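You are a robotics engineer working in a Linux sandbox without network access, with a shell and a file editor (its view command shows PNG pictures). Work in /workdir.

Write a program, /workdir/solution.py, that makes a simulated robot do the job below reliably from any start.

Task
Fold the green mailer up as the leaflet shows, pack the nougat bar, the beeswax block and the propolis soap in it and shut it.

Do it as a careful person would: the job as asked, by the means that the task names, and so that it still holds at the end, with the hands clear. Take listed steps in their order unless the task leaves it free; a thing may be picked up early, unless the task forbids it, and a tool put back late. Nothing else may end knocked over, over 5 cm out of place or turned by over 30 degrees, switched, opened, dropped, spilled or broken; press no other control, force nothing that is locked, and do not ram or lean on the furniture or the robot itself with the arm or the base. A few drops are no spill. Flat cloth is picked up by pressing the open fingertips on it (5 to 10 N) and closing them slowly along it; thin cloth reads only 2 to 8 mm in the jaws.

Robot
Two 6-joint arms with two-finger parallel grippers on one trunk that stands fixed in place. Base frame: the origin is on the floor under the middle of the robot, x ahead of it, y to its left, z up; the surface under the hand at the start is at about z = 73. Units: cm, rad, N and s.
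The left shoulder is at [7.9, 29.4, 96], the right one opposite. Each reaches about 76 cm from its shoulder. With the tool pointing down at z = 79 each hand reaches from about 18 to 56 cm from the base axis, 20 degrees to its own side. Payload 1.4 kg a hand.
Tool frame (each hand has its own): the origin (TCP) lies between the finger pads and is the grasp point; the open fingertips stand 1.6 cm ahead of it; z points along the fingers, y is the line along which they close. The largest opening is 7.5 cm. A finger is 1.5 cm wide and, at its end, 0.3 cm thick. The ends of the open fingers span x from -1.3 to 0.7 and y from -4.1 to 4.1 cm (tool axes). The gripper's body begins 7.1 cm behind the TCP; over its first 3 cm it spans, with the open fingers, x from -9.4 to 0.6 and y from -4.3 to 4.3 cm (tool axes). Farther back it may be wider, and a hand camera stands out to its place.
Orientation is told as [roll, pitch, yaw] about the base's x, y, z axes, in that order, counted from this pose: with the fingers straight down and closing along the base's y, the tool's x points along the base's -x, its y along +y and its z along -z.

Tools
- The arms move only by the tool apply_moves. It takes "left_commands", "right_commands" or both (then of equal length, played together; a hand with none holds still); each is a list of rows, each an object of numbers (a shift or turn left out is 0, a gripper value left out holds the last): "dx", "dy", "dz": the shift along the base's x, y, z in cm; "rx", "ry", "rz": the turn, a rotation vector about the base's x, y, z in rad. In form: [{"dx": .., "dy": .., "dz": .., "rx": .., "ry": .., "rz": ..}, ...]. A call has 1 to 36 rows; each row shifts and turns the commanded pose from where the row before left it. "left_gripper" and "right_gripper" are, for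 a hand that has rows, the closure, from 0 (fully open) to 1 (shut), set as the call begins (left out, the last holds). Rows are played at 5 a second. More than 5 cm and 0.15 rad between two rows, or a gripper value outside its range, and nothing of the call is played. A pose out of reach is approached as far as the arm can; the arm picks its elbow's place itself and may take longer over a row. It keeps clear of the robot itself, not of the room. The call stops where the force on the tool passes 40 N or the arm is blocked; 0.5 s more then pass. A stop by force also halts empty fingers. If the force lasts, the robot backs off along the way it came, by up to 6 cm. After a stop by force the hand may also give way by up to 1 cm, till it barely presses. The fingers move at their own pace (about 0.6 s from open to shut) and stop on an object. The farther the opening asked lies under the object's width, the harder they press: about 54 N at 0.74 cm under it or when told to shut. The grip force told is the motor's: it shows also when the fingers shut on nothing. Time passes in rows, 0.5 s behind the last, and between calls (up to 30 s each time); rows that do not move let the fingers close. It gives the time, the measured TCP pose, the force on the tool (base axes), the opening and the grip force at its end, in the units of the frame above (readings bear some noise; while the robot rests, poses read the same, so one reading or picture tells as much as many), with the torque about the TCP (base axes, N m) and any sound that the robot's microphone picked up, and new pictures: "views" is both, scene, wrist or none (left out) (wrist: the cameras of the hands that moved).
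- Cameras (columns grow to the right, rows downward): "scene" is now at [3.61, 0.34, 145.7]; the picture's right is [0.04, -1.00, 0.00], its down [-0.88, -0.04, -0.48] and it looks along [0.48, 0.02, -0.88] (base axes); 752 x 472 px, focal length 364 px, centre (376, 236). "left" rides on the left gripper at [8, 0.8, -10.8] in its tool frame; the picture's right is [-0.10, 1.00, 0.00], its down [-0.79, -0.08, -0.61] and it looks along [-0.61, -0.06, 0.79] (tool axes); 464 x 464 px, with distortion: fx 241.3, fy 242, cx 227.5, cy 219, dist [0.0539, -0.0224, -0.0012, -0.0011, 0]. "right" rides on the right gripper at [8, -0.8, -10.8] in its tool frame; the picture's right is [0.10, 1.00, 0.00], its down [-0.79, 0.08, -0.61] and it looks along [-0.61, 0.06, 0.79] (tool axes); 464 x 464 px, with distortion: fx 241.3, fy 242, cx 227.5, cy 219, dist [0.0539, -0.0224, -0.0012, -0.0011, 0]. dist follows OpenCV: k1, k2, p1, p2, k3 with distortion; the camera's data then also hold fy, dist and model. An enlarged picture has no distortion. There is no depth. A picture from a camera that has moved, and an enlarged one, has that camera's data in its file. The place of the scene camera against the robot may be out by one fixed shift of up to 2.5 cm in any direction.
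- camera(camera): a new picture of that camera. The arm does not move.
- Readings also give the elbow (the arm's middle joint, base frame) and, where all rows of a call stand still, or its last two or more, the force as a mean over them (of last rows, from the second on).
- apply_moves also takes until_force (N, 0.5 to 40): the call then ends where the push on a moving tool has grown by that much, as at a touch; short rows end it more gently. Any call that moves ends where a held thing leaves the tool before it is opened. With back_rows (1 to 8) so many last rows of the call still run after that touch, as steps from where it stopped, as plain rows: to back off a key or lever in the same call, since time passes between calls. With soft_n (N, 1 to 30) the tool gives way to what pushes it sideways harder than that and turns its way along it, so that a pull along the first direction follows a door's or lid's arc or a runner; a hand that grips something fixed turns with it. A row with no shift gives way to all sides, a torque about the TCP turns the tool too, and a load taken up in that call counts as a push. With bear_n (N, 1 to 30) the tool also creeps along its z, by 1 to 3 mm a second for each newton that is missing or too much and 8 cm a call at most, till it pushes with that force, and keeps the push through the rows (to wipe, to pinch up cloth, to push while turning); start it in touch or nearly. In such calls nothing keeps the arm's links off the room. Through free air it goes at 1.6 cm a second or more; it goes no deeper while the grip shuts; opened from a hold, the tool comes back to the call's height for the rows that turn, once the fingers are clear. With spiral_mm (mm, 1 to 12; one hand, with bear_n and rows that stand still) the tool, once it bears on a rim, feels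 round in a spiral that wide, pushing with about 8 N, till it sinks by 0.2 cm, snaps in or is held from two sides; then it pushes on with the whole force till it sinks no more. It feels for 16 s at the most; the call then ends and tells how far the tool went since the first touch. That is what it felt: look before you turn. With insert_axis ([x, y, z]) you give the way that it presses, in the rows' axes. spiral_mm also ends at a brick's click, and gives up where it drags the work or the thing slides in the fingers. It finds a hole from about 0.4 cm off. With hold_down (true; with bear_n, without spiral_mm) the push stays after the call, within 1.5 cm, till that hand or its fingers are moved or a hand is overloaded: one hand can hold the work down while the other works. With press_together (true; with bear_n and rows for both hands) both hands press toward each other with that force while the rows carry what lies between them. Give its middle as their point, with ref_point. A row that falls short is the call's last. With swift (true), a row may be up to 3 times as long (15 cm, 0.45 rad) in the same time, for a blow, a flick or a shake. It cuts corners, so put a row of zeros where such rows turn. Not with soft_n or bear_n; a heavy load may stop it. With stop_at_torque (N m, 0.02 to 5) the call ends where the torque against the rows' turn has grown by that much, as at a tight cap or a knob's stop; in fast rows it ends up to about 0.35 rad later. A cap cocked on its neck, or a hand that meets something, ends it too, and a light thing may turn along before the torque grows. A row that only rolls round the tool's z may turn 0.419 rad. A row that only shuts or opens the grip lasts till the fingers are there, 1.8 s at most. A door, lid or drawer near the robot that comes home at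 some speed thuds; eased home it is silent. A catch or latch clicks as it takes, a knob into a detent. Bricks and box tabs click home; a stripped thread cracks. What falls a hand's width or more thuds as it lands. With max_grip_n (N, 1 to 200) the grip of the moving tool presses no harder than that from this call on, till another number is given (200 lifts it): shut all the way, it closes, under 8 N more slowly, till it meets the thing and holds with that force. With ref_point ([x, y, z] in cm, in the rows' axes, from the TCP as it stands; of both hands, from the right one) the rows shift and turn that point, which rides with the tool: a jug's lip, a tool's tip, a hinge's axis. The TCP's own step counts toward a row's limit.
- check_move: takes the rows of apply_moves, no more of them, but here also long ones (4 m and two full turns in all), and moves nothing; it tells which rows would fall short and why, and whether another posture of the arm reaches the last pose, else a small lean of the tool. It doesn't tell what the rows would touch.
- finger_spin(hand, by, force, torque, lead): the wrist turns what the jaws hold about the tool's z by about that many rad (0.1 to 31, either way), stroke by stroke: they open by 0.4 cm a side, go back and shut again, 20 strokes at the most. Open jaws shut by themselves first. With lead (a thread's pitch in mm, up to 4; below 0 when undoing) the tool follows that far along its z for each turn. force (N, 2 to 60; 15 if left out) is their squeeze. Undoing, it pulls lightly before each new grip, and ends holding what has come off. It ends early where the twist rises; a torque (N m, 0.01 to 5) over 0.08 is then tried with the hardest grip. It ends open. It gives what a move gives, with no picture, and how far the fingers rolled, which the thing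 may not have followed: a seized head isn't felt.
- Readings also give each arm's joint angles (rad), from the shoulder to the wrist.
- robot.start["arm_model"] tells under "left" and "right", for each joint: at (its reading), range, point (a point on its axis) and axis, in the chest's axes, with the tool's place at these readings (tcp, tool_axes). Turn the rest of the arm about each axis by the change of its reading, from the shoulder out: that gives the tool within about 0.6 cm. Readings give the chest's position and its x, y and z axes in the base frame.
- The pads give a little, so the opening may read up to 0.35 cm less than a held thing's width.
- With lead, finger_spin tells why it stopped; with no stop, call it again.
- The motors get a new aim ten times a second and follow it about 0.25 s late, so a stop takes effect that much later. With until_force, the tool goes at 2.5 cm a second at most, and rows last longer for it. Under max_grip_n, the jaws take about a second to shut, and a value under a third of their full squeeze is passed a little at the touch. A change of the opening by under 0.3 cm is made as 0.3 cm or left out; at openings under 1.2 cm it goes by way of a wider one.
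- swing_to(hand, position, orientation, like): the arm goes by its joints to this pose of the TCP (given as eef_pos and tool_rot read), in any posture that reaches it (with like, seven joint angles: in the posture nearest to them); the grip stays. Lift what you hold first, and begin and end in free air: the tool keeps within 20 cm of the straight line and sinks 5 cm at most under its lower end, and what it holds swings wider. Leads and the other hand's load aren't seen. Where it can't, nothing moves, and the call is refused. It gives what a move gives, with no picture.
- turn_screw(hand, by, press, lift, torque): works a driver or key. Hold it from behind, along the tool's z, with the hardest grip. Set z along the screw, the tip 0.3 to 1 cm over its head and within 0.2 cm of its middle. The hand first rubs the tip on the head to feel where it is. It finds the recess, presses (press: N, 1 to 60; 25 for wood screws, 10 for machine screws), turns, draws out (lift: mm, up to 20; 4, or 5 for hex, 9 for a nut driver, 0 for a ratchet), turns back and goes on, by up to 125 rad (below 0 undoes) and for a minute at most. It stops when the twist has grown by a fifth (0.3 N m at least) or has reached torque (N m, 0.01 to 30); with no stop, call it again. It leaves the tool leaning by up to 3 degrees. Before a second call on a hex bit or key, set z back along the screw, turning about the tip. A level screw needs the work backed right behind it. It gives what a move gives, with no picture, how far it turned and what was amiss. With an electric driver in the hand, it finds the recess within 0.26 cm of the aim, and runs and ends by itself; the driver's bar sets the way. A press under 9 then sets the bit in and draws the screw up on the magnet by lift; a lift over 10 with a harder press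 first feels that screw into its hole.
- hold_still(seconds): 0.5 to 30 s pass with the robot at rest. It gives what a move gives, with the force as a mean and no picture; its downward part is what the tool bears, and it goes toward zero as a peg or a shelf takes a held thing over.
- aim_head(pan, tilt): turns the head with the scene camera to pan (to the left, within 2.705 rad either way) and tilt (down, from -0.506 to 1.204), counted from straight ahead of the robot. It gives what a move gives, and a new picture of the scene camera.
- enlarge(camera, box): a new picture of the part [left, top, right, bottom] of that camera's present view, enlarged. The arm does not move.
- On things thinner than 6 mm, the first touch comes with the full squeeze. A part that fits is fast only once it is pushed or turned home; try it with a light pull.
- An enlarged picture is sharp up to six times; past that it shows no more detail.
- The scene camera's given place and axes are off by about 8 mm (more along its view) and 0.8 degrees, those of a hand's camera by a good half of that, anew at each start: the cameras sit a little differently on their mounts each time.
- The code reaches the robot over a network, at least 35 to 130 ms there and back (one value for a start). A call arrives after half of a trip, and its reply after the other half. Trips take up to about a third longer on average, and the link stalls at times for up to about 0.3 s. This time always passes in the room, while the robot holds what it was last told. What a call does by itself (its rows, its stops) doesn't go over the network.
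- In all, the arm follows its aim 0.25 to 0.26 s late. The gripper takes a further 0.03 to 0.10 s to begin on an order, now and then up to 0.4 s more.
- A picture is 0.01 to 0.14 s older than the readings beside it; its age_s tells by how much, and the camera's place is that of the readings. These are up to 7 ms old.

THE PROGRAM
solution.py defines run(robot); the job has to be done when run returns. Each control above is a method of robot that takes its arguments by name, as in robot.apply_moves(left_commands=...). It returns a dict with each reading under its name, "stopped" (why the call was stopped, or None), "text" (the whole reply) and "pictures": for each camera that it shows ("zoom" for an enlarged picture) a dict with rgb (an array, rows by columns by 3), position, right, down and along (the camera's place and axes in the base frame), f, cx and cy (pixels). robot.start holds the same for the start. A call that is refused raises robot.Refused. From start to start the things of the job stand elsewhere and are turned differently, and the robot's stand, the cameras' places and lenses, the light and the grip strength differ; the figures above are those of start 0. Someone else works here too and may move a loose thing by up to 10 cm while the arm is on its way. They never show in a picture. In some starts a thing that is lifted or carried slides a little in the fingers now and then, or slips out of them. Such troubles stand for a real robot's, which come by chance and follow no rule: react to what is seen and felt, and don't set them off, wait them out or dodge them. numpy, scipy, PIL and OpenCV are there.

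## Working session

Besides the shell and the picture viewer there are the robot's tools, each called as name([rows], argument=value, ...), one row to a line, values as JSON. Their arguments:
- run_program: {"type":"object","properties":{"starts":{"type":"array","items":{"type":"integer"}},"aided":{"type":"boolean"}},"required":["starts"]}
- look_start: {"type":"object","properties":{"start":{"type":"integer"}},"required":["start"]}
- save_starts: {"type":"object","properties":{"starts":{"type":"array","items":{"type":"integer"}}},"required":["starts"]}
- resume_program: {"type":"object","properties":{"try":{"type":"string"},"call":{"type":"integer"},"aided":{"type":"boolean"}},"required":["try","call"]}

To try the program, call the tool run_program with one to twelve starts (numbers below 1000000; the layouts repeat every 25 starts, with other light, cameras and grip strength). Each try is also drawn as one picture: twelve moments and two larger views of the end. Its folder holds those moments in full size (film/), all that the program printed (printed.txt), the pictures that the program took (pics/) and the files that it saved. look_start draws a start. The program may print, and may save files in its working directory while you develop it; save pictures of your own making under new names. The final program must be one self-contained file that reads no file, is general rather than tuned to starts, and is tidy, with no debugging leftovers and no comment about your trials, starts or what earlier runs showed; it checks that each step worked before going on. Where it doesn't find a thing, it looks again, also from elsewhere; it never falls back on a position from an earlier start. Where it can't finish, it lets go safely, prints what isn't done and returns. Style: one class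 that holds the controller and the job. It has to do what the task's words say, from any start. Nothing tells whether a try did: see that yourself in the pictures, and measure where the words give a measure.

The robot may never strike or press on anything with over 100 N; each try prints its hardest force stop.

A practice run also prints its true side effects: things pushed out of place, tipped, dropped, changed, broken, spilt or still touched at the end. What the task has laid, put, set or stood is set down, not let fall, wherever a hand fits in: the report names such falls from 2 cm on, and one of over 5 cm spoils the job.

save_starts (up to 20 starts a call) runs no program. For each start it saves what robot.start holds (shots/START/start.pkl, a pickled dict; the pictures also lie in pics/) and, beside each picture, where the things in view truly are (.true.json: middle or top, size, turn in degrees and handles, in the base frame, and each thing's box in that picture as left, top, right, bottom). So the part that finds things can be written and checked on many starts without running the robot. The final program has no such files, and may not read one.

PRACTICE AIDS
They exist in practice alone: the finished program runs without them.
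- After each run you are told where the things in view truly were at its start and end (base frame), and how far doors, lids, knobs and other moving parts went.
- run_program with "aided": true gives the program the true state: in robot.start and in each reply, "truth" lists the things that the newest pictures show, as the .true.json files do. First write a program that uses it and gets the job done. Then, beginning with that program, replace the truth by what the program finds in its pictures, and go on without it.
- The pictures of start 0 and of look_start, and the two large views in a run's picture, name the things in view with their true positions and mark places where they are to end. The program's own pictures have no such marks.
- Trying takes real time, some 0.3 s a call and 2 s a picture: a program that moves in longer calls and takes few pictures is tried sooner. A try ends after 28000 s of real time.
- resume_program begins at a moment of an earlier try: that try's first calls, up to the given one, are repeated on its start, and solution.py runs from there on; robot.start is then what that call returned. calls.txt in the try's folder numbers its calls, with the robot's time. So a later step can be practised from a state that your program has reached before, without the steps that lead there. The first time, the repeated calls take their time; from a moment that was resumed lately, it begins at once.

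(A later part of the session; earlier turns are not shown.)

run_program(starts=[2013,2014,2015,2016,2017,2020])

```text
start 2013: the program ran to its end; ended at 735 s after 481 calls; force stops 0; side effects: none; picture: runs/169_start2013/film.png
truly, at the start (base frame, cm): green mailer middle [43.2, 10.4, 73.1], turned -35.0 degrees; nougat bar middle [28.1, 44.3, 73.8], turned 53.0 degrees; green mailer inside top [43.4, 10.7, 73.3], turned -35.0 degrees; beeswax block middle [25.1, 29.2, 73.8], turned -50.0 degrees; propolis soap middle [31.7, -4.0, 73.9], turned -171.0 degrees; green mailer left front ear middle [31.1, 10.4, 73.1], turned to -0.0 degrees (shut 90.0, open 0.0); green mailer front wall middle [39.2, 4.6, 73.1], turned to 0.0 degrees (shut 90.0, open 0.0); green mailer left lid wing middle [43.9, 27.0, 73.1], turned to 0.0 degrees (shut 90.0, open 0.0); green mailer left outer wall middle [34.4, 16.5, 73.1], turned to -0.0 degrees (shut 90.0, open 0.0); green mailer left back ear middle [39.0, 21.7, 73.1], turned to 0.0 degrees (shut 90.0, open 0.0); green mailer left wall top middle [32.1, 18.1, 73.1], turned to -0.0 degrees (shut 90.0, open 0.0); green mailer left inner wall middle [29.9, 19.6, 73.1], turned to 0.0 degrees (shut 90.0, open 0.0); green mailer right front ear middle [47.5, -1.0, 73.1], turned to -0.0 degrees (shut 90.0, open 0.0); green mailer tuck flap middle [54.9, 27.2, 73.1], turned to -0.0 degrees (shut 90.0, open 0.0); green mailer lid middle [51.2, 21.9, 73.1], turned to -0.0 degrees (shut 90.0, open 0.0); green mailer right outer wall middle [52.0, 4.3, 73.1], turned to -0.0 degrees (shut 90.0, open 0.0)
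truly, at the end (base frame, cm): green mailer middle [38.7, -0.2, 73.1], turned -88.0 degrees; green mailer left wall top middle [38.4, 7.8, 77.9], turned to 94.1 degrees (shut 90.0, open 0.0); green mailer right wall top middle [39.0, -8.2, 77.9], turned to 94.2 degrees (shut 90.0, open 0.0); green mailer left outer wall middle [38.4, 8.2, 75.6], turned to 89.4 degrees (shut 90.0, open 0.0); green mailer left front ear middle [35.7, 7.7, 75.4], turned to 89.3 degrees (shut 90.0, open 0.0); green mailer right outer wall middle [39.0, -8.5, 75.6], turned to 89.4 degrees (shut 90.0, open 0.0); green mailer right front ear middle [36.3, -8.3, 75.4], turned to 89.3 degrees (shut 90.0, open 0.0); green mailer left inner wall middle [38.4, 7.5, 75.6], turned to 85.1 degrees (shut 90.0, open 0.0); green mailer left lid wing middle [38.5, 7.1, 76.1], turned to 88.5 degrees (shut 90.0, open 0.0); green mailer right inner wall middle [39.0, -7.8, 75.6], turned to 84.9 degrees (shut 90.0, open 0.0); green mailer right lid wing middle [39.0, -7.4, 76.1], turned to 88.6 degrees (shut 90.0, open 0.0); green mailer lid middle [38.8, -0.2, 77.8], turned to 90.7 degrees (shut 90.0, open 0.0); green mailer tuck flap middle [34.3, -0.4, 75.6], turned to 88.7 degrees (shut 90.0, open 0.0); green mailer front wall middle [34.0, -0.3, 75.5], turned to 89.3 degrees (shut 90.0, open 0.0); green mailer back wall middle [43.3, 0.0, 75.6], turned to 91.1 degrees (shut 90.0, open 0.0); leaflet middle [73.3, 4.3, 86.3], turned -93.0 degrees
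truly, parts that move: green mailer left front ear turns from 90 (shut) to 0 (open) degrees: -0 at the start, -15.8 to 141.3 on the way, 89.3 at the end; green mailer front wall turns from 90 (shut) to 0 (open) degrees: 0 at the start, 0 to 142.8 on the way, 89.3 at the end; green mailer left lid wing turns from 90 (shut) to 0 (open) degrees: 0 at the start, -3.6 to 133.4 on the way, 88.5 at the end; green mailer left outer wall turns from 90 (shut) to 0 (open) degrees: -0 at the start, -0 to 90.6 on the way, 89.4 at the end; green mailer left back ear turns from 90 (shut) to 0 (open) degrees: 0 at the start, -6.2 to 140 on the way, 89.3 at the end; green mailer left wall top turns from 90 (shut) to 0 (open) degrees: -0 at the start, -0 to 99.6 on the way, 94.1 at the end; green mailer left inner wall turns from 90 (shut) to 0 (open) degrees: 0 at the start, 0 to 109.4 on the way, 85.1 at the end; green mailer right front ear turns from 90 (shut) to 0 (open) degrees: -0 at the start, -15.8 to 132.9 on the way, 89.3 at the end

start 2014: the program ran to its end; ended at 715 s after 459 calls; force stops 0; side effects: none; picture: runs/169_start2014/film.png
truly, at the start (base frame, cm): green mailer middle [46.2, 3.4, 73.1], turned -20.0 degrees; nougat bar middle [38.2, 29.8, 73.8], turned 2.0 degrees; green mailer inside top [46.4, 3.8, 73.3], turned -20.0 degrees; beeswax block middle [33.1, 45.9, 73.8], turned 178.0 degrees; propolis soap middle [34.7, -32.0, 73.9], turned -78.0 degrees; green mailer left front ear middle [34.5, 0.4, 73.1], turned to -0.0 degrees (shut 90.0, open 0.0); green mailer left wall top middle [33.6, 8.1, 73.1], turned to -0.0 degrees (shut 90.0, open 0.0); green mailer left inner wall middle [31.1, 9.0, 73.1], turned to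 0.0 degrees (shut 90.0, open 0.0); green mailer left outer wall middle [36.1, 7.1, 73.1], turned to -0.0 degrees (shut 90.0, open 0.0); green mailer front wall middle [43.8, -3.2, 73.1], turned to 0.0 degrees (shut 90.0, open 0.0); green mailer left back ear middle [39.2, 13.3, 73.1], turned to 0.0 degrees (shut 90.0, open 0.0); green mailer left lid wing middle [42.7, 19.7, 73.1], turned to 0.0 degrees (shut 90.0, open 0.0); green mailer right front ear middle [53.2, -6.5, 73.1], turned to -0.0 degrees (shut 90.0, open 0.0); green mailer back wall middle [48.6, 10.1, 73.1], turned to -0.0 degrees (shut 90.0, open 0.0); green mailer lid middle [51.0, 16.5, 73.1], turned to -0.0 degrees (shut 90.0, open 0.0); green mailer tuck flap middle [53.3, 22.6, 73.1], turned to -0.0 degrees (shut 90.0, open 0.0)
truly, at the end (base frame, cm): green mailer middle [40.0, -0.3, 73.1], turned -95.0 degrees; green mailer right wall top middle [39.3, -8.3, 77.9], turned to 94.8 degrees (shut 90.0, open 0.0); green mailer right outer wall middle [39.3, -8.6, 75.6], turned to 89.4 degrees (shut 90.0, open 0.0); green mailer left wall top middle [40.7, 7.7, 77.9], turned to 94.9 degrees (shut 90.0, open 0.0); green mailer right front ear middle [36.6, -8.1, 75.4], turned to 89.4 degrees (shut 90.0, open 0.0); green mailer right inner wall middle [39.3, -7.9, 75.6], turned to 84.3 degrees (shut 90.0, open 0.0); green mailer right lid wing middle [39.5, -7.5, 76.1], turned to 88.6 degrees (shut 90.0, open 0.0); green mailer left front ear middle [38.0, 7.9, 75.4], turned to 89.4 degrees (shut 90.0, open 0.0); green mailer left outer wall middle [40.7, 8.0, 75.6], turned to 89.4 degrees (shut 90.0, open 0.0); green mailer left inner wall middle [40.6, 7.3, 75.6], turned to 84.2 degrees (shut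 90.0, open 0.0); green mailer left lid wing middle [40.7, 6.9, 76.1], turned to 88.6 degrees (shut 90.0, open 0.0); green mailer lid middle [40.0, -0.3, 77.7], turned to 91.5 degrees (shut 90.0, open 0.0); green mailer tuck flap middle [35.6, 0.0, 75.5], turned to 87.9 degrees (shut 90.0, open 0.0); green mailer front wall middle [35.3, 0.1, 75.5], turned to 89.5 degrees (shut 90.0, open 0.0); green mailer back wall middle [44.6, -0.7, 75.6], turned to 91.1 degrees (shut 90.0, open 0.0); leaflet middle [77.8, 15.0, 86.3], turned -84.0 degrees
truly, parts that move: green mailer left front ear turns from 90 (shut) to 0 (open) degrees: -0 at the start, -14.4 to 144.2 on the way, 89.4 at the end; green mailer left wall top turns from 90 (shut) to 0 (open) degrees: -0 at the start, -0 to 99.4 on the way, 94.9 at the end; green mailer left inner wall turns from 90 (shut) to 0 (open) degrees: 0 at the start, 0 to 108.2 on the way, 84.2 at the end; green mailer left outer wall turns from 90 (shut) to 0 (open) degrees: -0 at the start, -0 to 90.6 on the way, 89.4 at the end; green mailer front wall turns from 90 (shut) to 0 (open) degrees: 0 at the start, 0 to 142.2 on the way, 89.5 at the end; green mailer left back ear turns from 90 (shut) to 0 (open) degrees: 0 at the start, -8.3 to 138.4 on the way, 89.3 at the end; green mailer left lid wing turns from 90 (shut) to 0 (open) degrees: 0 at the start, -7.6 to 136.9 on the way, 88.6 at the end; green mailer right front ear turns from 90 (shut) to 0 (open) degrees: -0 at the start, -14.4 to 145.9 on the way, 89.4 at the end
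trying again: the nougat bar is not squarely in the jaws

start 2015: the program ran to its end; ended at 698 s after 470 calls; force stops 0; side effects: none; picture: runs/169_start2015/film.png
truly, at the start (base frame, cm): green mailer middle [45.6, -4.2, 73.1], turned -12.0 degrees; nougat bar middle [41.9, 25.3, 73.8], turned 0.0 degrees; green mailer inside top [45.6, -3.8, 73.3], turned -12.0 degrees; beeswax block middle [56.5, 21.8, 73.8], turned 171.0 degrees; propolis soap middle [33.4, -20.3, 73.9], turned -162.0 degrees; green mailer left front ear middle [34.4, -8.9, 73.1], turned to -0.0 degrees (shut 90.0, open 0.0); green mailer front wall middle [44.1, -11.0, 73.1], turned to 0.0 degrees (shut 90.0, open 0.0); green mailer left outer wall middle [35.0, -2.0, 73.1], turned to -0.0 degrees (shut 90.0, open 0.0); green mailer left lid wing middle [39.7, 11.4, 73.1], turned to 0.0 degrees (shut 90.0, open 0.0); green mailer left wall top middle [32.3, -1.5, 73.1], turned to -0.0 degrees (shut 90.0, open 0.0); green mailer left inner wall middle [29.7, -0.9, 73.1], turned to 0.0 degrees (shut 90.0, open 0.0); green mailer right front ear middle [53.9, -12.9, 73.1], turned to -0.0 degrees (shut 90.0, open 0.0); green mailer left back ear middle [37.2, 4.6, 73.1], turned to 0.0 degrees (shut 90.0, open 0.0); green mailer tuck flap middle [49.7, 15.9, 73.1], turned to -0.0 degrees (shut 90.0, open 0.0); green mailer lid middle [48.4, 9.5, 73.1], turned to -0.0 degrees (shut 90.0, open 0.0); green mailer back wall middle [47.0, 2.8, 73.1], turned to -0.0 degrees (shut 90.0, open 0.0)
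truly, at the end (base frame, cm): green mailer middle [39.0, 0.6, 73.1], turned -85.0 degrees; green mailer inside top [39.4, 0.6, 73.3], turned -85.0 degrees; green mailer left wall top middle [38.3, 8.6, 77.9], turned to 94.2 degrees (shut 90.0, open 0.0); green mailer right wall top middle [39.7, -7.4, 77.9], turned to 93.9 degrees (shut 90.0, open 0.0); green mailer left outer wall middle [38.2, 8.9, 75.6], turned to 89.4 degrees (shut 90.0, open 0.0); green mailer right outer wall middle [39.7, -7.7, 75.6], turned to 89.4 degrees (shut 90.0, open 0.0); green mailer right front ear middle [37.0, -7.6, 75.4], turned to 89.3 degrees (shut 90.0, open 0.0); green mailer left front ear middle [35.5, 8.3, 75.4], turned to 89.3 degrees (shut 90.0, open 0.0); green mailer left inner wall middle [38.3, 8.2, 75.6], turned to 85.0 degrees (shut 90.0, open 0.0); green mailer left lid wing middle [38.4, 7.8, 76.0], turned to 88.6 degrees (shut 90.0, open 0.0); green mailer right inner wall middle [39.6, -7.0, 75.6], turned to 85.2 degrees (shut 90.0, open 0.0); green mailer right lid wing middle [39.7, -6.6, 76.0], turned to 88.6 degrees (shut 90.0, open 0.0); green mailer lid middle [39.0, 0.6, 77.7], turned to 91.5 degrees (shut 90.0, open 0.0); green mailer front wall middle [34.3, 0.2, 75.5], turned to 89.1 degrees (shut 90.0, open 0.0); green mailer tuck flap middle [34.6, 0.2, 75.4], turned to 88.0 degrees (shut 90.0, open 0.0); green mailer back wall middle [43.5, 1.0, 75.6], turned to 91.5 degrees (shut 90.0, open 0.0)
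truly, parts that move: green mailer left front ear turns from 90 (shut) to 0 (open) degrees: -0 at the start, -10.2 to 146.3 on the way, 89.3 at the end; green mailer front wall turns from 90 (shut) to 0 (open) degrees: 0 at the start, 0 to 140.7 on the way, 89.1 at the end; green mailer left outer wall turns from 90 (shut) to 0 (open) degrees: -0 at the start, -0 to 90.6 on the way, 89.4 at the end; green mailer left lid wing turns from 90 (shut) to 0 (open) degrees: 0 at the start, -1.4 to 134.8 on the way, 88.6 at the end; green mailer left wall top turns from 90 (shut) to 0 (open) degrees: -0 at the start, -0 to 99.5 on the way, 94.2 at the end; green mailer left inner wall turns from 90 (shut) to 0 (open) degrees: 0 at the start, 0 to 111.5 on the way, 85 at the end; green mailer right front ear turns from 90 (shut) to 0 (open) degrees: -0 at the start, -10.2 to 143.9 on the way, 89.3 at the end; green mailer left back ear turns from 90 (shut) to 0 (open) degrees: 0 at the start, -9.3 to 130.4 on the way, 89.8 at the end

start 2016: the program ran to its end; ended at 695 s after 452 calls; force stops 0; side effects: none; picture: runs/169_start2016/film.png
truly, at the start (base frame, cm): green mailer middle [33.5, 10.2, 73.1], turned -122.0 degrees; nougat bar middle [34.5, 42.4, 73.8], turned 79.0 degrees; green mailer inside top [33.8, 9.9, 73.3], turned -122.0 degrees; beeswax block middle [42.0, 33.6, 73.8], turned 91.0 degrees; propolis soap middle [25.5, -31.2, 73.9], turned -58.0 degrees; green mailer right outer wall middle [27.8, 1.0, 73.1], turned to -0.0 degrees (shut 90.0, open 0.0); green mailer right wall top middle [26.4, -1.3, 73.1], turned to -0.0 degrees (shut 90.0, open 0.0); green mailer right inner wall middle [25.0, -3.6, 73.1], turned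 to 0.0 degrees (shut 90.0, open 0.0); green mailer right front ear middle [22.4, 5.3, 73.1], turned to -0.0 degrees (shut 90.0, open 0.0); green mailer right back ear middle [34.1, -2.0, 73.1], turned to 0.0 degrees (shut 90.0, open 0.0); green mailer front wall middle [27.5, 13.8, 73.1], turned to 0.0 degrees (shut 90.0, open 0.0); green mailer back wall middle [39.5, 6.4, 73.1], turned to -0.0 degrees (shut 90.0, open 0.0); green mailer right lid wing middle [40.7, -4.8, 73.1], turned to 0.0 degrees (shut 90.0, open 0.0); green mailer left front ear middle [32.9, 22.3, 73.1], turned to -0.0 degrees (shut 90.0, open 0.0); green mailer lid middle [45.3, 2.8, 73.1], turned to -0.0 degrees (shut 90.0, open 0.0); green mailer left wall top middle [40.6, 21.6, 73.1], turned to -0.0 degrees (shut 90.0, open 0.0)
truly, at the end (base frame, cm): green mailer middle [39.0, 0.2, 73.1], turned -86.0 degrees; green mailer inside top [39.4, 0.2, 73.3], turned -86.0 degrees; green mailer left wall top middle [38.5, 8.2, 77.9], turned to 93.7 degrees (shut 90.0, open 0.0); green mailer right wall top middle [39.5, -7.8, 77.9], turned to 93.8 degrees (shut 90.0, open 0.0); green mailer left outer wall middle [38.5, 8.5, 75.6], turned to 89.4 degrees (shut 90.0, open 0.0); green mailer right outer wall middle [39.6, -8.1, 75.6], turned to 89.4 degrees (shut 90.0, open 0.0); green mailer right front ear middle [36.8, -8.0, 75.4], turned to 89.3 degrees (shut 90.0, open 0.0); green mailer left front ear middle [35.8, 8.0, 75.4], turned to 89.3 degrees (shut 90.0, open 0.0); green mailer left inner wall middle [38.5, 7.8, 75.6], turned to 85.4 degrees (shut 90.0, open 0.0); green mailer left lid wing middle [38.6, 7.4, 76.0], turned to 88.6 degrees (shut 90.0, open 0.0); green mailer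 right inner wall middle [39.5, -7.4, 75.6], turned to 85.3 degrees (shut 90.0, open 0.0); green mailer right lid wing middle [39.6, -7.0, 76.0], turned to 88.6 degrees (shut 90.0, open 0.0); green mailer lid middle [39.1, 0.2, 77.7], turned to 91.5 degrees (shut 90.0, open 0.0); green mailer front wall middle [34.3, -0.1, 75.5], turned to 89.1 degrees (shut 90.0, open 0.0); green mailer tuck flap middle [34.6, -0.1, 75.4], turned to 88.0 degrees (shut 90.0, open 0.0); green mailer back wall middle [43.6, 0.5, 75.6], turned to 91.4 degrees (shut 90.0, open 0.0)
truly, parts that move: green mailer right outer wall turns from 90 (shut) to 0 (open) degrees: -0 at the start, -0 to 92.5 on the way, 89.4 at the end; green mailer right wall top turns from 90 (shut) to 0 (open) degrees: -0 at the start, -0 to 95.2 on the way, 93.8 at the end; green mailer right inner wall turns from 90 (shut) to 0 (open) degrees: 0 at the start, 0 to 110.9 on the way, 85.3 at the end; green mailer right front ear turns from 90 (shut) to 0 (open) degrees: -0 at the start, -21.5 to 144 on the way, 89.3 at the end; green mailer right back ear turns from 90 (shut) to 0 (open) degrees: 0 at the start, -8.1 to 131.4 on the way, 89.3 at the end; green mailer front wall turns from 90 (shut) to 0 (open) degrees: 0 at the start, 0 to 142.3 on the way, 89.1 at the end; green mailer back wall turns from 90 (shut) to 0 (open) degrees: -0 at the start, -0 to 138.6 on the way, 91.4 at the end; green mailer right lid wing turns from 90 (shut) to 0 (open) degrees: 0 at the start, -2 to 142.2 on the way, 88.6 at the end

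start 2017: the program ran to its end; ended at 703 s after 448 calls; force stops 0; side effects: none; picture: runs/169_start2017/film.png
truly, at the start (base frame, cm): green mailer middle [35.6, -16.7, 73.1], turned -4.0 degrees; nougat bar middle [41.3, 28.5, 73.8], turned 15.0 degrees; green mailer inside top [35.6, -16.3, 73.3], turned -4.0 degrees; beeswax block middle [48.0, 7.8, 73.8], turned 46.0 degrees; propolis soap middle [35.8, -36.0, 73.9], turned 126.0 degrees; green mailer front wall middle [35.0, -23.7, 73.1], turned to 0.0 degrees (shut 90.0, open 0.0); green mailer left front ear middle [25.1, -22.8, 73.1], turned to -0.0 degrees (shut 90.0, open 0.0); green mailer left outer wall middle [24.8, -15.9, 73.1], turned to -0.0 degrees (shut 90.0, open 0.0); green mailer left wall top middle [22.1, -15.7, 73.1], turned to -0.0 degrees (shut 90.0, open 0.0); green mailer right front ear middle [45.0, -24.4, 73.1], turned to -0.0 degrees (shut 90.0, open 0.0); green mailer back wall middle [36.1, -9.7, 73.1], turned to -0.0 degrees (shut 90.0, open 0.0); green mailer left inner wall middle [19.5, -15.5, 73.1], turned to -0.0 degrees (shut 90.0, open 0.0); green mailer right outer wall middle [46.3, -17.5, 73.1], turned to -0.0 degrees (shut 90.0, open 0.0); green mailer left back ear middle [26.2, -9.1, 73.1], turned to 0.0 degrees (shut 90.0, open 0.0); green mailer right wall top middle [49.0, -17.7, 73.1], turned to -0.0 degrees (shut 90.0, open 0.0); green mailer right back ear middle [46.0, -10.6, 73.1], turned to 0.0 degrees (shut 90.0, open 0.0)
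truly, at the end (base frame, cm): green mailer middle [38.8, 0.2, 73.1], turned -89.0 degrees; green mailer left wall top middle [38.7, 8.2, 77.9], turned to 94.3 degrees (shut 90.0, open 0.0); green mailer right wall top middle [39.0, -7.9, 77.9], turned to 92.9 degrees (shut 90.0, open 0.0); green mailer left outer wall middle [38.6, 8.5, 75.6], turned to 89.4 degrees (shut 90.0, open 0.0); green mailer left front ear middle [36.0, 8.1, 75.4], turned to 89.4 degrees (shut 90.0, open 0.0); green mailer left inner wall middle [38.7, 7.8, 75.6], turned to 84.8 degrees (shut 90.0, open 0.0); green mailer left lid wing middle [38.7, 7.4, 76.1], turned to 88.6 degrees (shut 90.0, open 0.0); green mailer right outer wall middle [39.0, -8.2, 75.6], turned to 89.4 degrees (shut 90.0, open 0.0); green mailer right front ear middle [36.3, -7.9, 75.4], turned to 89.3 degrees (shut 90.0, open 0.0); green mailer right inner wall middle [39.0, -7.5, 75.6], turned to 86.3 degrees (shut 90.0, open 0.0); green mailer right lid wing middle [39.1, -7.1, 76.0], turned to 88.6 degrees (shut 90.0, open 0.0); green mailer lid middle [38.9, 0.2, 77.7], turned to 91.5 degrees (shut 90.0, open 0.0); green mailer tuck flap middle [34.5, 0.0, 75.5], turned to 87.9 degrees (shut 90.0, open 0.0); green mailer front wall middle [34.2, 0.1, 75.5], turned to 89.3 degrees (shut 90.0, open 0.0); green mailer back wall middle [43.4, 0.3, 75.6], turned to 91.2 degrees (shut 90.0, open 0.0); leaflet middle [75.6, -14.6, 86.3], turned -93.0 degrees
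truly, parts that move: green mailer front wall turns from 90 (shut) to 0 (open) degrees: 0 at the start, 0 to 142.7 on the way, 89.3 at the end; green mailer left front ear turns from 90 (shut) to 0 (open) degrees: -0 at the start, -16.2 to 151.6 on the way, 89.4 at the end; green mailer left outer wall turns from 90 (shut) to 0 (open) degrees: -0 at the start, -0 to 90.6 on the way, 89.4 at the end; green mailer left wall top turns from 90 (shut) to 0 (open) degrees: -0 at the start, -0 to 99.6 on the way, 94.3 at the end; green mailer right front ear turns from 90 (shut) to 0 (open) degrees: -0 at the start, -16.2 to 146.9 on the way, 89.3 at the end; green mailer back wall turns from 90 (shut) to 0 (open) degrees: -0 at the start, -0 to 138.1 on the way, 91.2 at the end; green mailer left inner wall turns from 90 (shut) to 0 (open) degrees: -0 at the start, -0 to 110.5 on the way, 84.8 at the end; green mailer right outer wall turns from 90 (shut) to 0 (open) degrees: -0 at the start, -0 to 92.8 on the way, 89.4 at the end

start 2020: the program ran to its end; ended at 727 s after 482 calls; force stops 0; side effects: none; picture: runs/169_start2020/film.png
truly, at the start (base frame, cm): green mailer middle [34.7, -4.5, 73.1], turned 108.0 degrees; nougat bar middle [33.4, 24.3, 73.8], turned -1.0 degrees; green mailer inside top [34.3, -4.6, 73.3], turned 108.0 degrees; beeswax block middle [20.4, 16.8, 73.8], turned 143.0 degrees; propolis soap middle [41.5, -29.5, 73.9], turned -54.0 degrees; green mailer left back ear middle [31.2, -16.1, 73.1], turned to 0.0 degrees (shut 90.0, open 0.0); green mailer back wall middle [28.0, -6.7, 73.1], turned to -0.0 degrees (shut 90.0, open 0.0); green mailer left outer wall middle [38.0, -14.7, 73.1], turned to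 -0.0 degrees (shut 90.0, open 0.0); green mailer right inner wall middle [29.7, 10.8, 73.1], turned to 0.0 degrees (shut 90.0, open 0.0); green mailer left wall top middle [38.9, -17.3, 73.1], turned to -0.0 degrees (shut 90.0, open 0.0); green mailer left lid wing middle [24.2, -17.3, 73.1], turned to 0.0 degrees (shut 90.0, open 0.0); green mailer lid middle [21.4, -8.9, 73.1], turned to -0.0 degrees (shut 90.0, open 0.0); green mailer right wall top middle [30.5, 8.3, 73.1], turned to 0.0 degrees (shut 90.0, open 0.0); green mailer right front ear middle [38.1, 7.1, 73.1], turned to -0.0 degrees (shut 90.0, open 0.0); green mailer left inner wall middle [39.7, -19.9, 73.1], turned to -0.0 degrees (shut 90.0, open 0.0); green mailer left front ear middle [44.4, -11.8, 73.1], turned to -0.0 degrees (shut 90.0, open 0.0)
truly, at the end (base frame, cm): green mailer middle [38.6, 0.7, 73.1], turned -93.0 degrees; green mailer left wall top middle [39.0, 8.7, 77.9], turned to 94.0 degrees (shut 90.0, open 0.0); green mailer right wall top middle [38.1, -7.3, 77.9], turned to 93.8 degrees (shut 90.0, open 0.0); green mailer left outer wall middle [39.0, 9.0, 75.6], turned to 89.4 degrees (shut 90.0, open 0.0); green mailer left front ear middle [36.3, 8.8, 75.4], turned to 89.3 degrees (shut 90.0, open 0.0); green mailer right outer wall middle [38.1, -7.7, 75.6], turned to 89.4 degrees (shut 90.0, open 0.0); green mailer left inner wall middle [39.0, 8.3, 75.6], turned to 85.1 degrees (shut 90.0, open 0.0); green mailer left lid wing middle [39.0, 7.9, 76.1], turned to 88.6 degrees (shut 90.0, open 0.0); green mailer right front ear middle [35.4, -7.2, 75.4], turned to 89.3 degrees (shut 90.0, open 0.0); green mailer right inner wall middle [38.1, -7.0, 75.6], turned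 to 85.3 degrees (shut 90.0, open 0.0); green mailer right lid wing middle [38.2, -6.6, 76.0], turned to 88.6 degrees (shut 90.0, open 0.0); green mailer lid middle [38.6, 0.7, 77.7], turned to 91.5 degrees (shut 90.0, open 0.0); green mailer front wall middle [33.9, 0.9, 75.5], turned to 89.3 degrees (shut 90.0, open 0.0); green mailer tuck flap middle [34.2, 0.9, 75.5], turned to 87.9 degrees (shut 90.0, open 0.0); green mailer back wall middle [43.1, 0.4, 75.6], turned to 91.2 degrees (shut 90.0, open 0.0); leaflet middle [71.7, -6.7, 86.3], turned -80.0 degrees
truly, parts that move: green mailer left back ear turns from 90 (shut) to 0 (open) degrees: 0 at the start, -1 to 138.3 on the way, 89.3 at the end; green mailer back wall turns from 90 (shut) to 0 (open) degrees: -0 at the start, -0 to 139 on the way, 91.2 at the end; green mailer left outer wall turns from 90 (shut) to 0 (open) degrees: -0 at the start, -0 to 90.6 on the way, 89.4 at the end; green mailer right inner wall turns from 90 (shut) to 0 (open) degrees: 0 at the start, 0 to 111.5 on the way, 85.3 at the end; green mailer left wall top turns from 90 (shut) to 0 (open) degrees: -0 at the start, -0 to 99.3 on the way, 94 at the end; green mailer left lid wing turns from 90 (shut) to 0 (open) degrees: 0 at the start, -2.6 to 140.8 on the way, 88.6 at the end; green mailer lid turns from 90 (shut) to 0 (open) degrees: -0 at the start, -38.7 to 91.5 on the way, 91.5 at the end; green mailer right wall top turns from 90 (shut) to 0 (open) degrees: 0 at the start, 0 to 95 on the way, 93.8 at the end
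```

```bash
cd /workdir && python - <<'E'
import glob, numpy as np
from PIL import Image, ImageDraw
ds=sorted(glob.glob('runs/168_*'))+sorted(glob.glob('runs/169_*'))
W,H=250,157
M=Image.new('RGB',(5*W,6*H))
for k,d in enumerate(ds):
    zs=sorted(glob.glob(d+'/pics/*_zoom.png'))
    n=int(zs[-1].split('/')[-1][:3])
    pre=[z for z in zs if int(z.split('/')[-1][:3])<=n-46][-1]
    for r,z in enumerate((pre,zs[-1])):
        i=Image.open(z).convert('RGB').resize((W,H),Image.LANCZOS)
        i=Image.fromarray((255*(np.asarray(i)/255.)**0.75).astype(np.uint8))
        ImageDraw.Draw(i).text((3,3),d[-4:]+' '+z.split('/')[-1][:3],fill=(255,255,0))
        M.paste(i,((k%5)*W,((k//5)*2+r)*H))
M.save('my/m.png')
E
cmp solution.py keep/final_v1.py && cmp solution.py runs/169_start2020/solution.py && echo same
grep -n "^import\|^from\|^class \|^def " solution.py | tr '\n' ';' | cut -c1-1500; echo
grep -n -i "open(\|truth\|pickle\|imwrite\|\.save\|trial\|debug\|start 0\|earlier run" solution.py; grep -n "print(" solution.py; sed -n 1,16p solution.py
for d in runs/16[6-9]_*; do [ -s $d/printed.txt ] && echo ${d: -4} $(cut -c1-110 $d/printed.txt); done
```

```text
same
8:from collections import namedtuple;9:from contextlib import suppress;10:from functools import partial;11:from itertools import groupby, islice, permutations, product;13:import cv2;14:import numpy as np;15:from scipy.ndimage import binary_fill_holes, map_coordinates;16:from scipy.optimize import least_squares;73:def sin(angle):;77:def cos(angle):;81:def wrap(angle, period=360):;85:def unit(vectors):;89:def rotation(vector):;93:def rotation_vector(matrix):;97:def squared_up(axes):;102:def table_frame(x, y, yaw):;106:def shifted(pose, by):;110:def swung(pose, centre, axis, angle):;116:def blank_panels():;149:class Failure(Exception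):;153:class MailerJob:;1959:def run(robot):;

1907:            print(f"going on: {trouble}")
1917:                print(f"trying again: {trouble}")
1953:            print(f"stopped: {trouble}")
1956:            print(f"not done: {', '.join(self.todo)}")
"""Fold a one-piece mailer, pack three goods in it and shut it.

Lengths are in cm, forces in N and angles in degrees (joint angles and rotation
vectors in rad). Hand poses are given in a work frame that stands on the table
under the middle of the mailer's floor: u to the robot's right, v away from the
robot, z up. They are written for the right hand and mirrored for the left one.
"""
from collections import namedtuple
from contextlib import suppress
from functools import partial
from itertools import groupby, islice, permutations, product

import cv2
import numpy as np
from scipy.ndimage import binary_fill_holes, map_coordinates
from scipy.optimize import least_squares
1008 trying again: a move was stopped (stopped in row 9 (left hand): the held thing left the tool; the commanded po
1000 trying again: the mailer has moved
1003 trying again: a move was stopped (stopped in row 5 (left hand): the held thing left the tool; the commanded po
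1005 trying again: a move was stopped (stopped in row 1 (left hand): the held thing left the tool; the commanded po
2002 trying again: the mailer has moved
2004 trying again: the nougat bar is not squarely in the jaws
2014 trying again: the nougat bar is not squarely in the jaws
```

View /workdir/my/m.png

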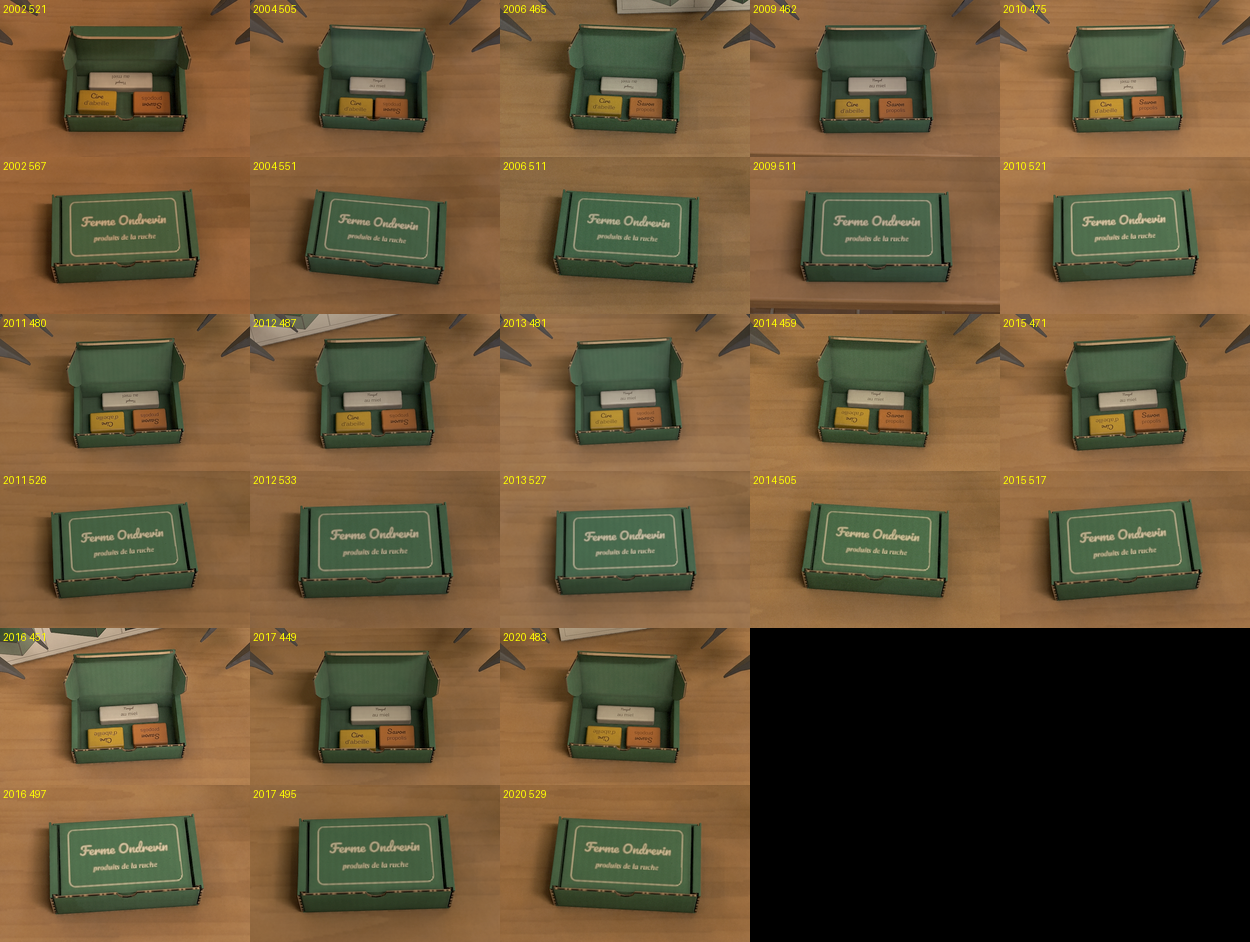

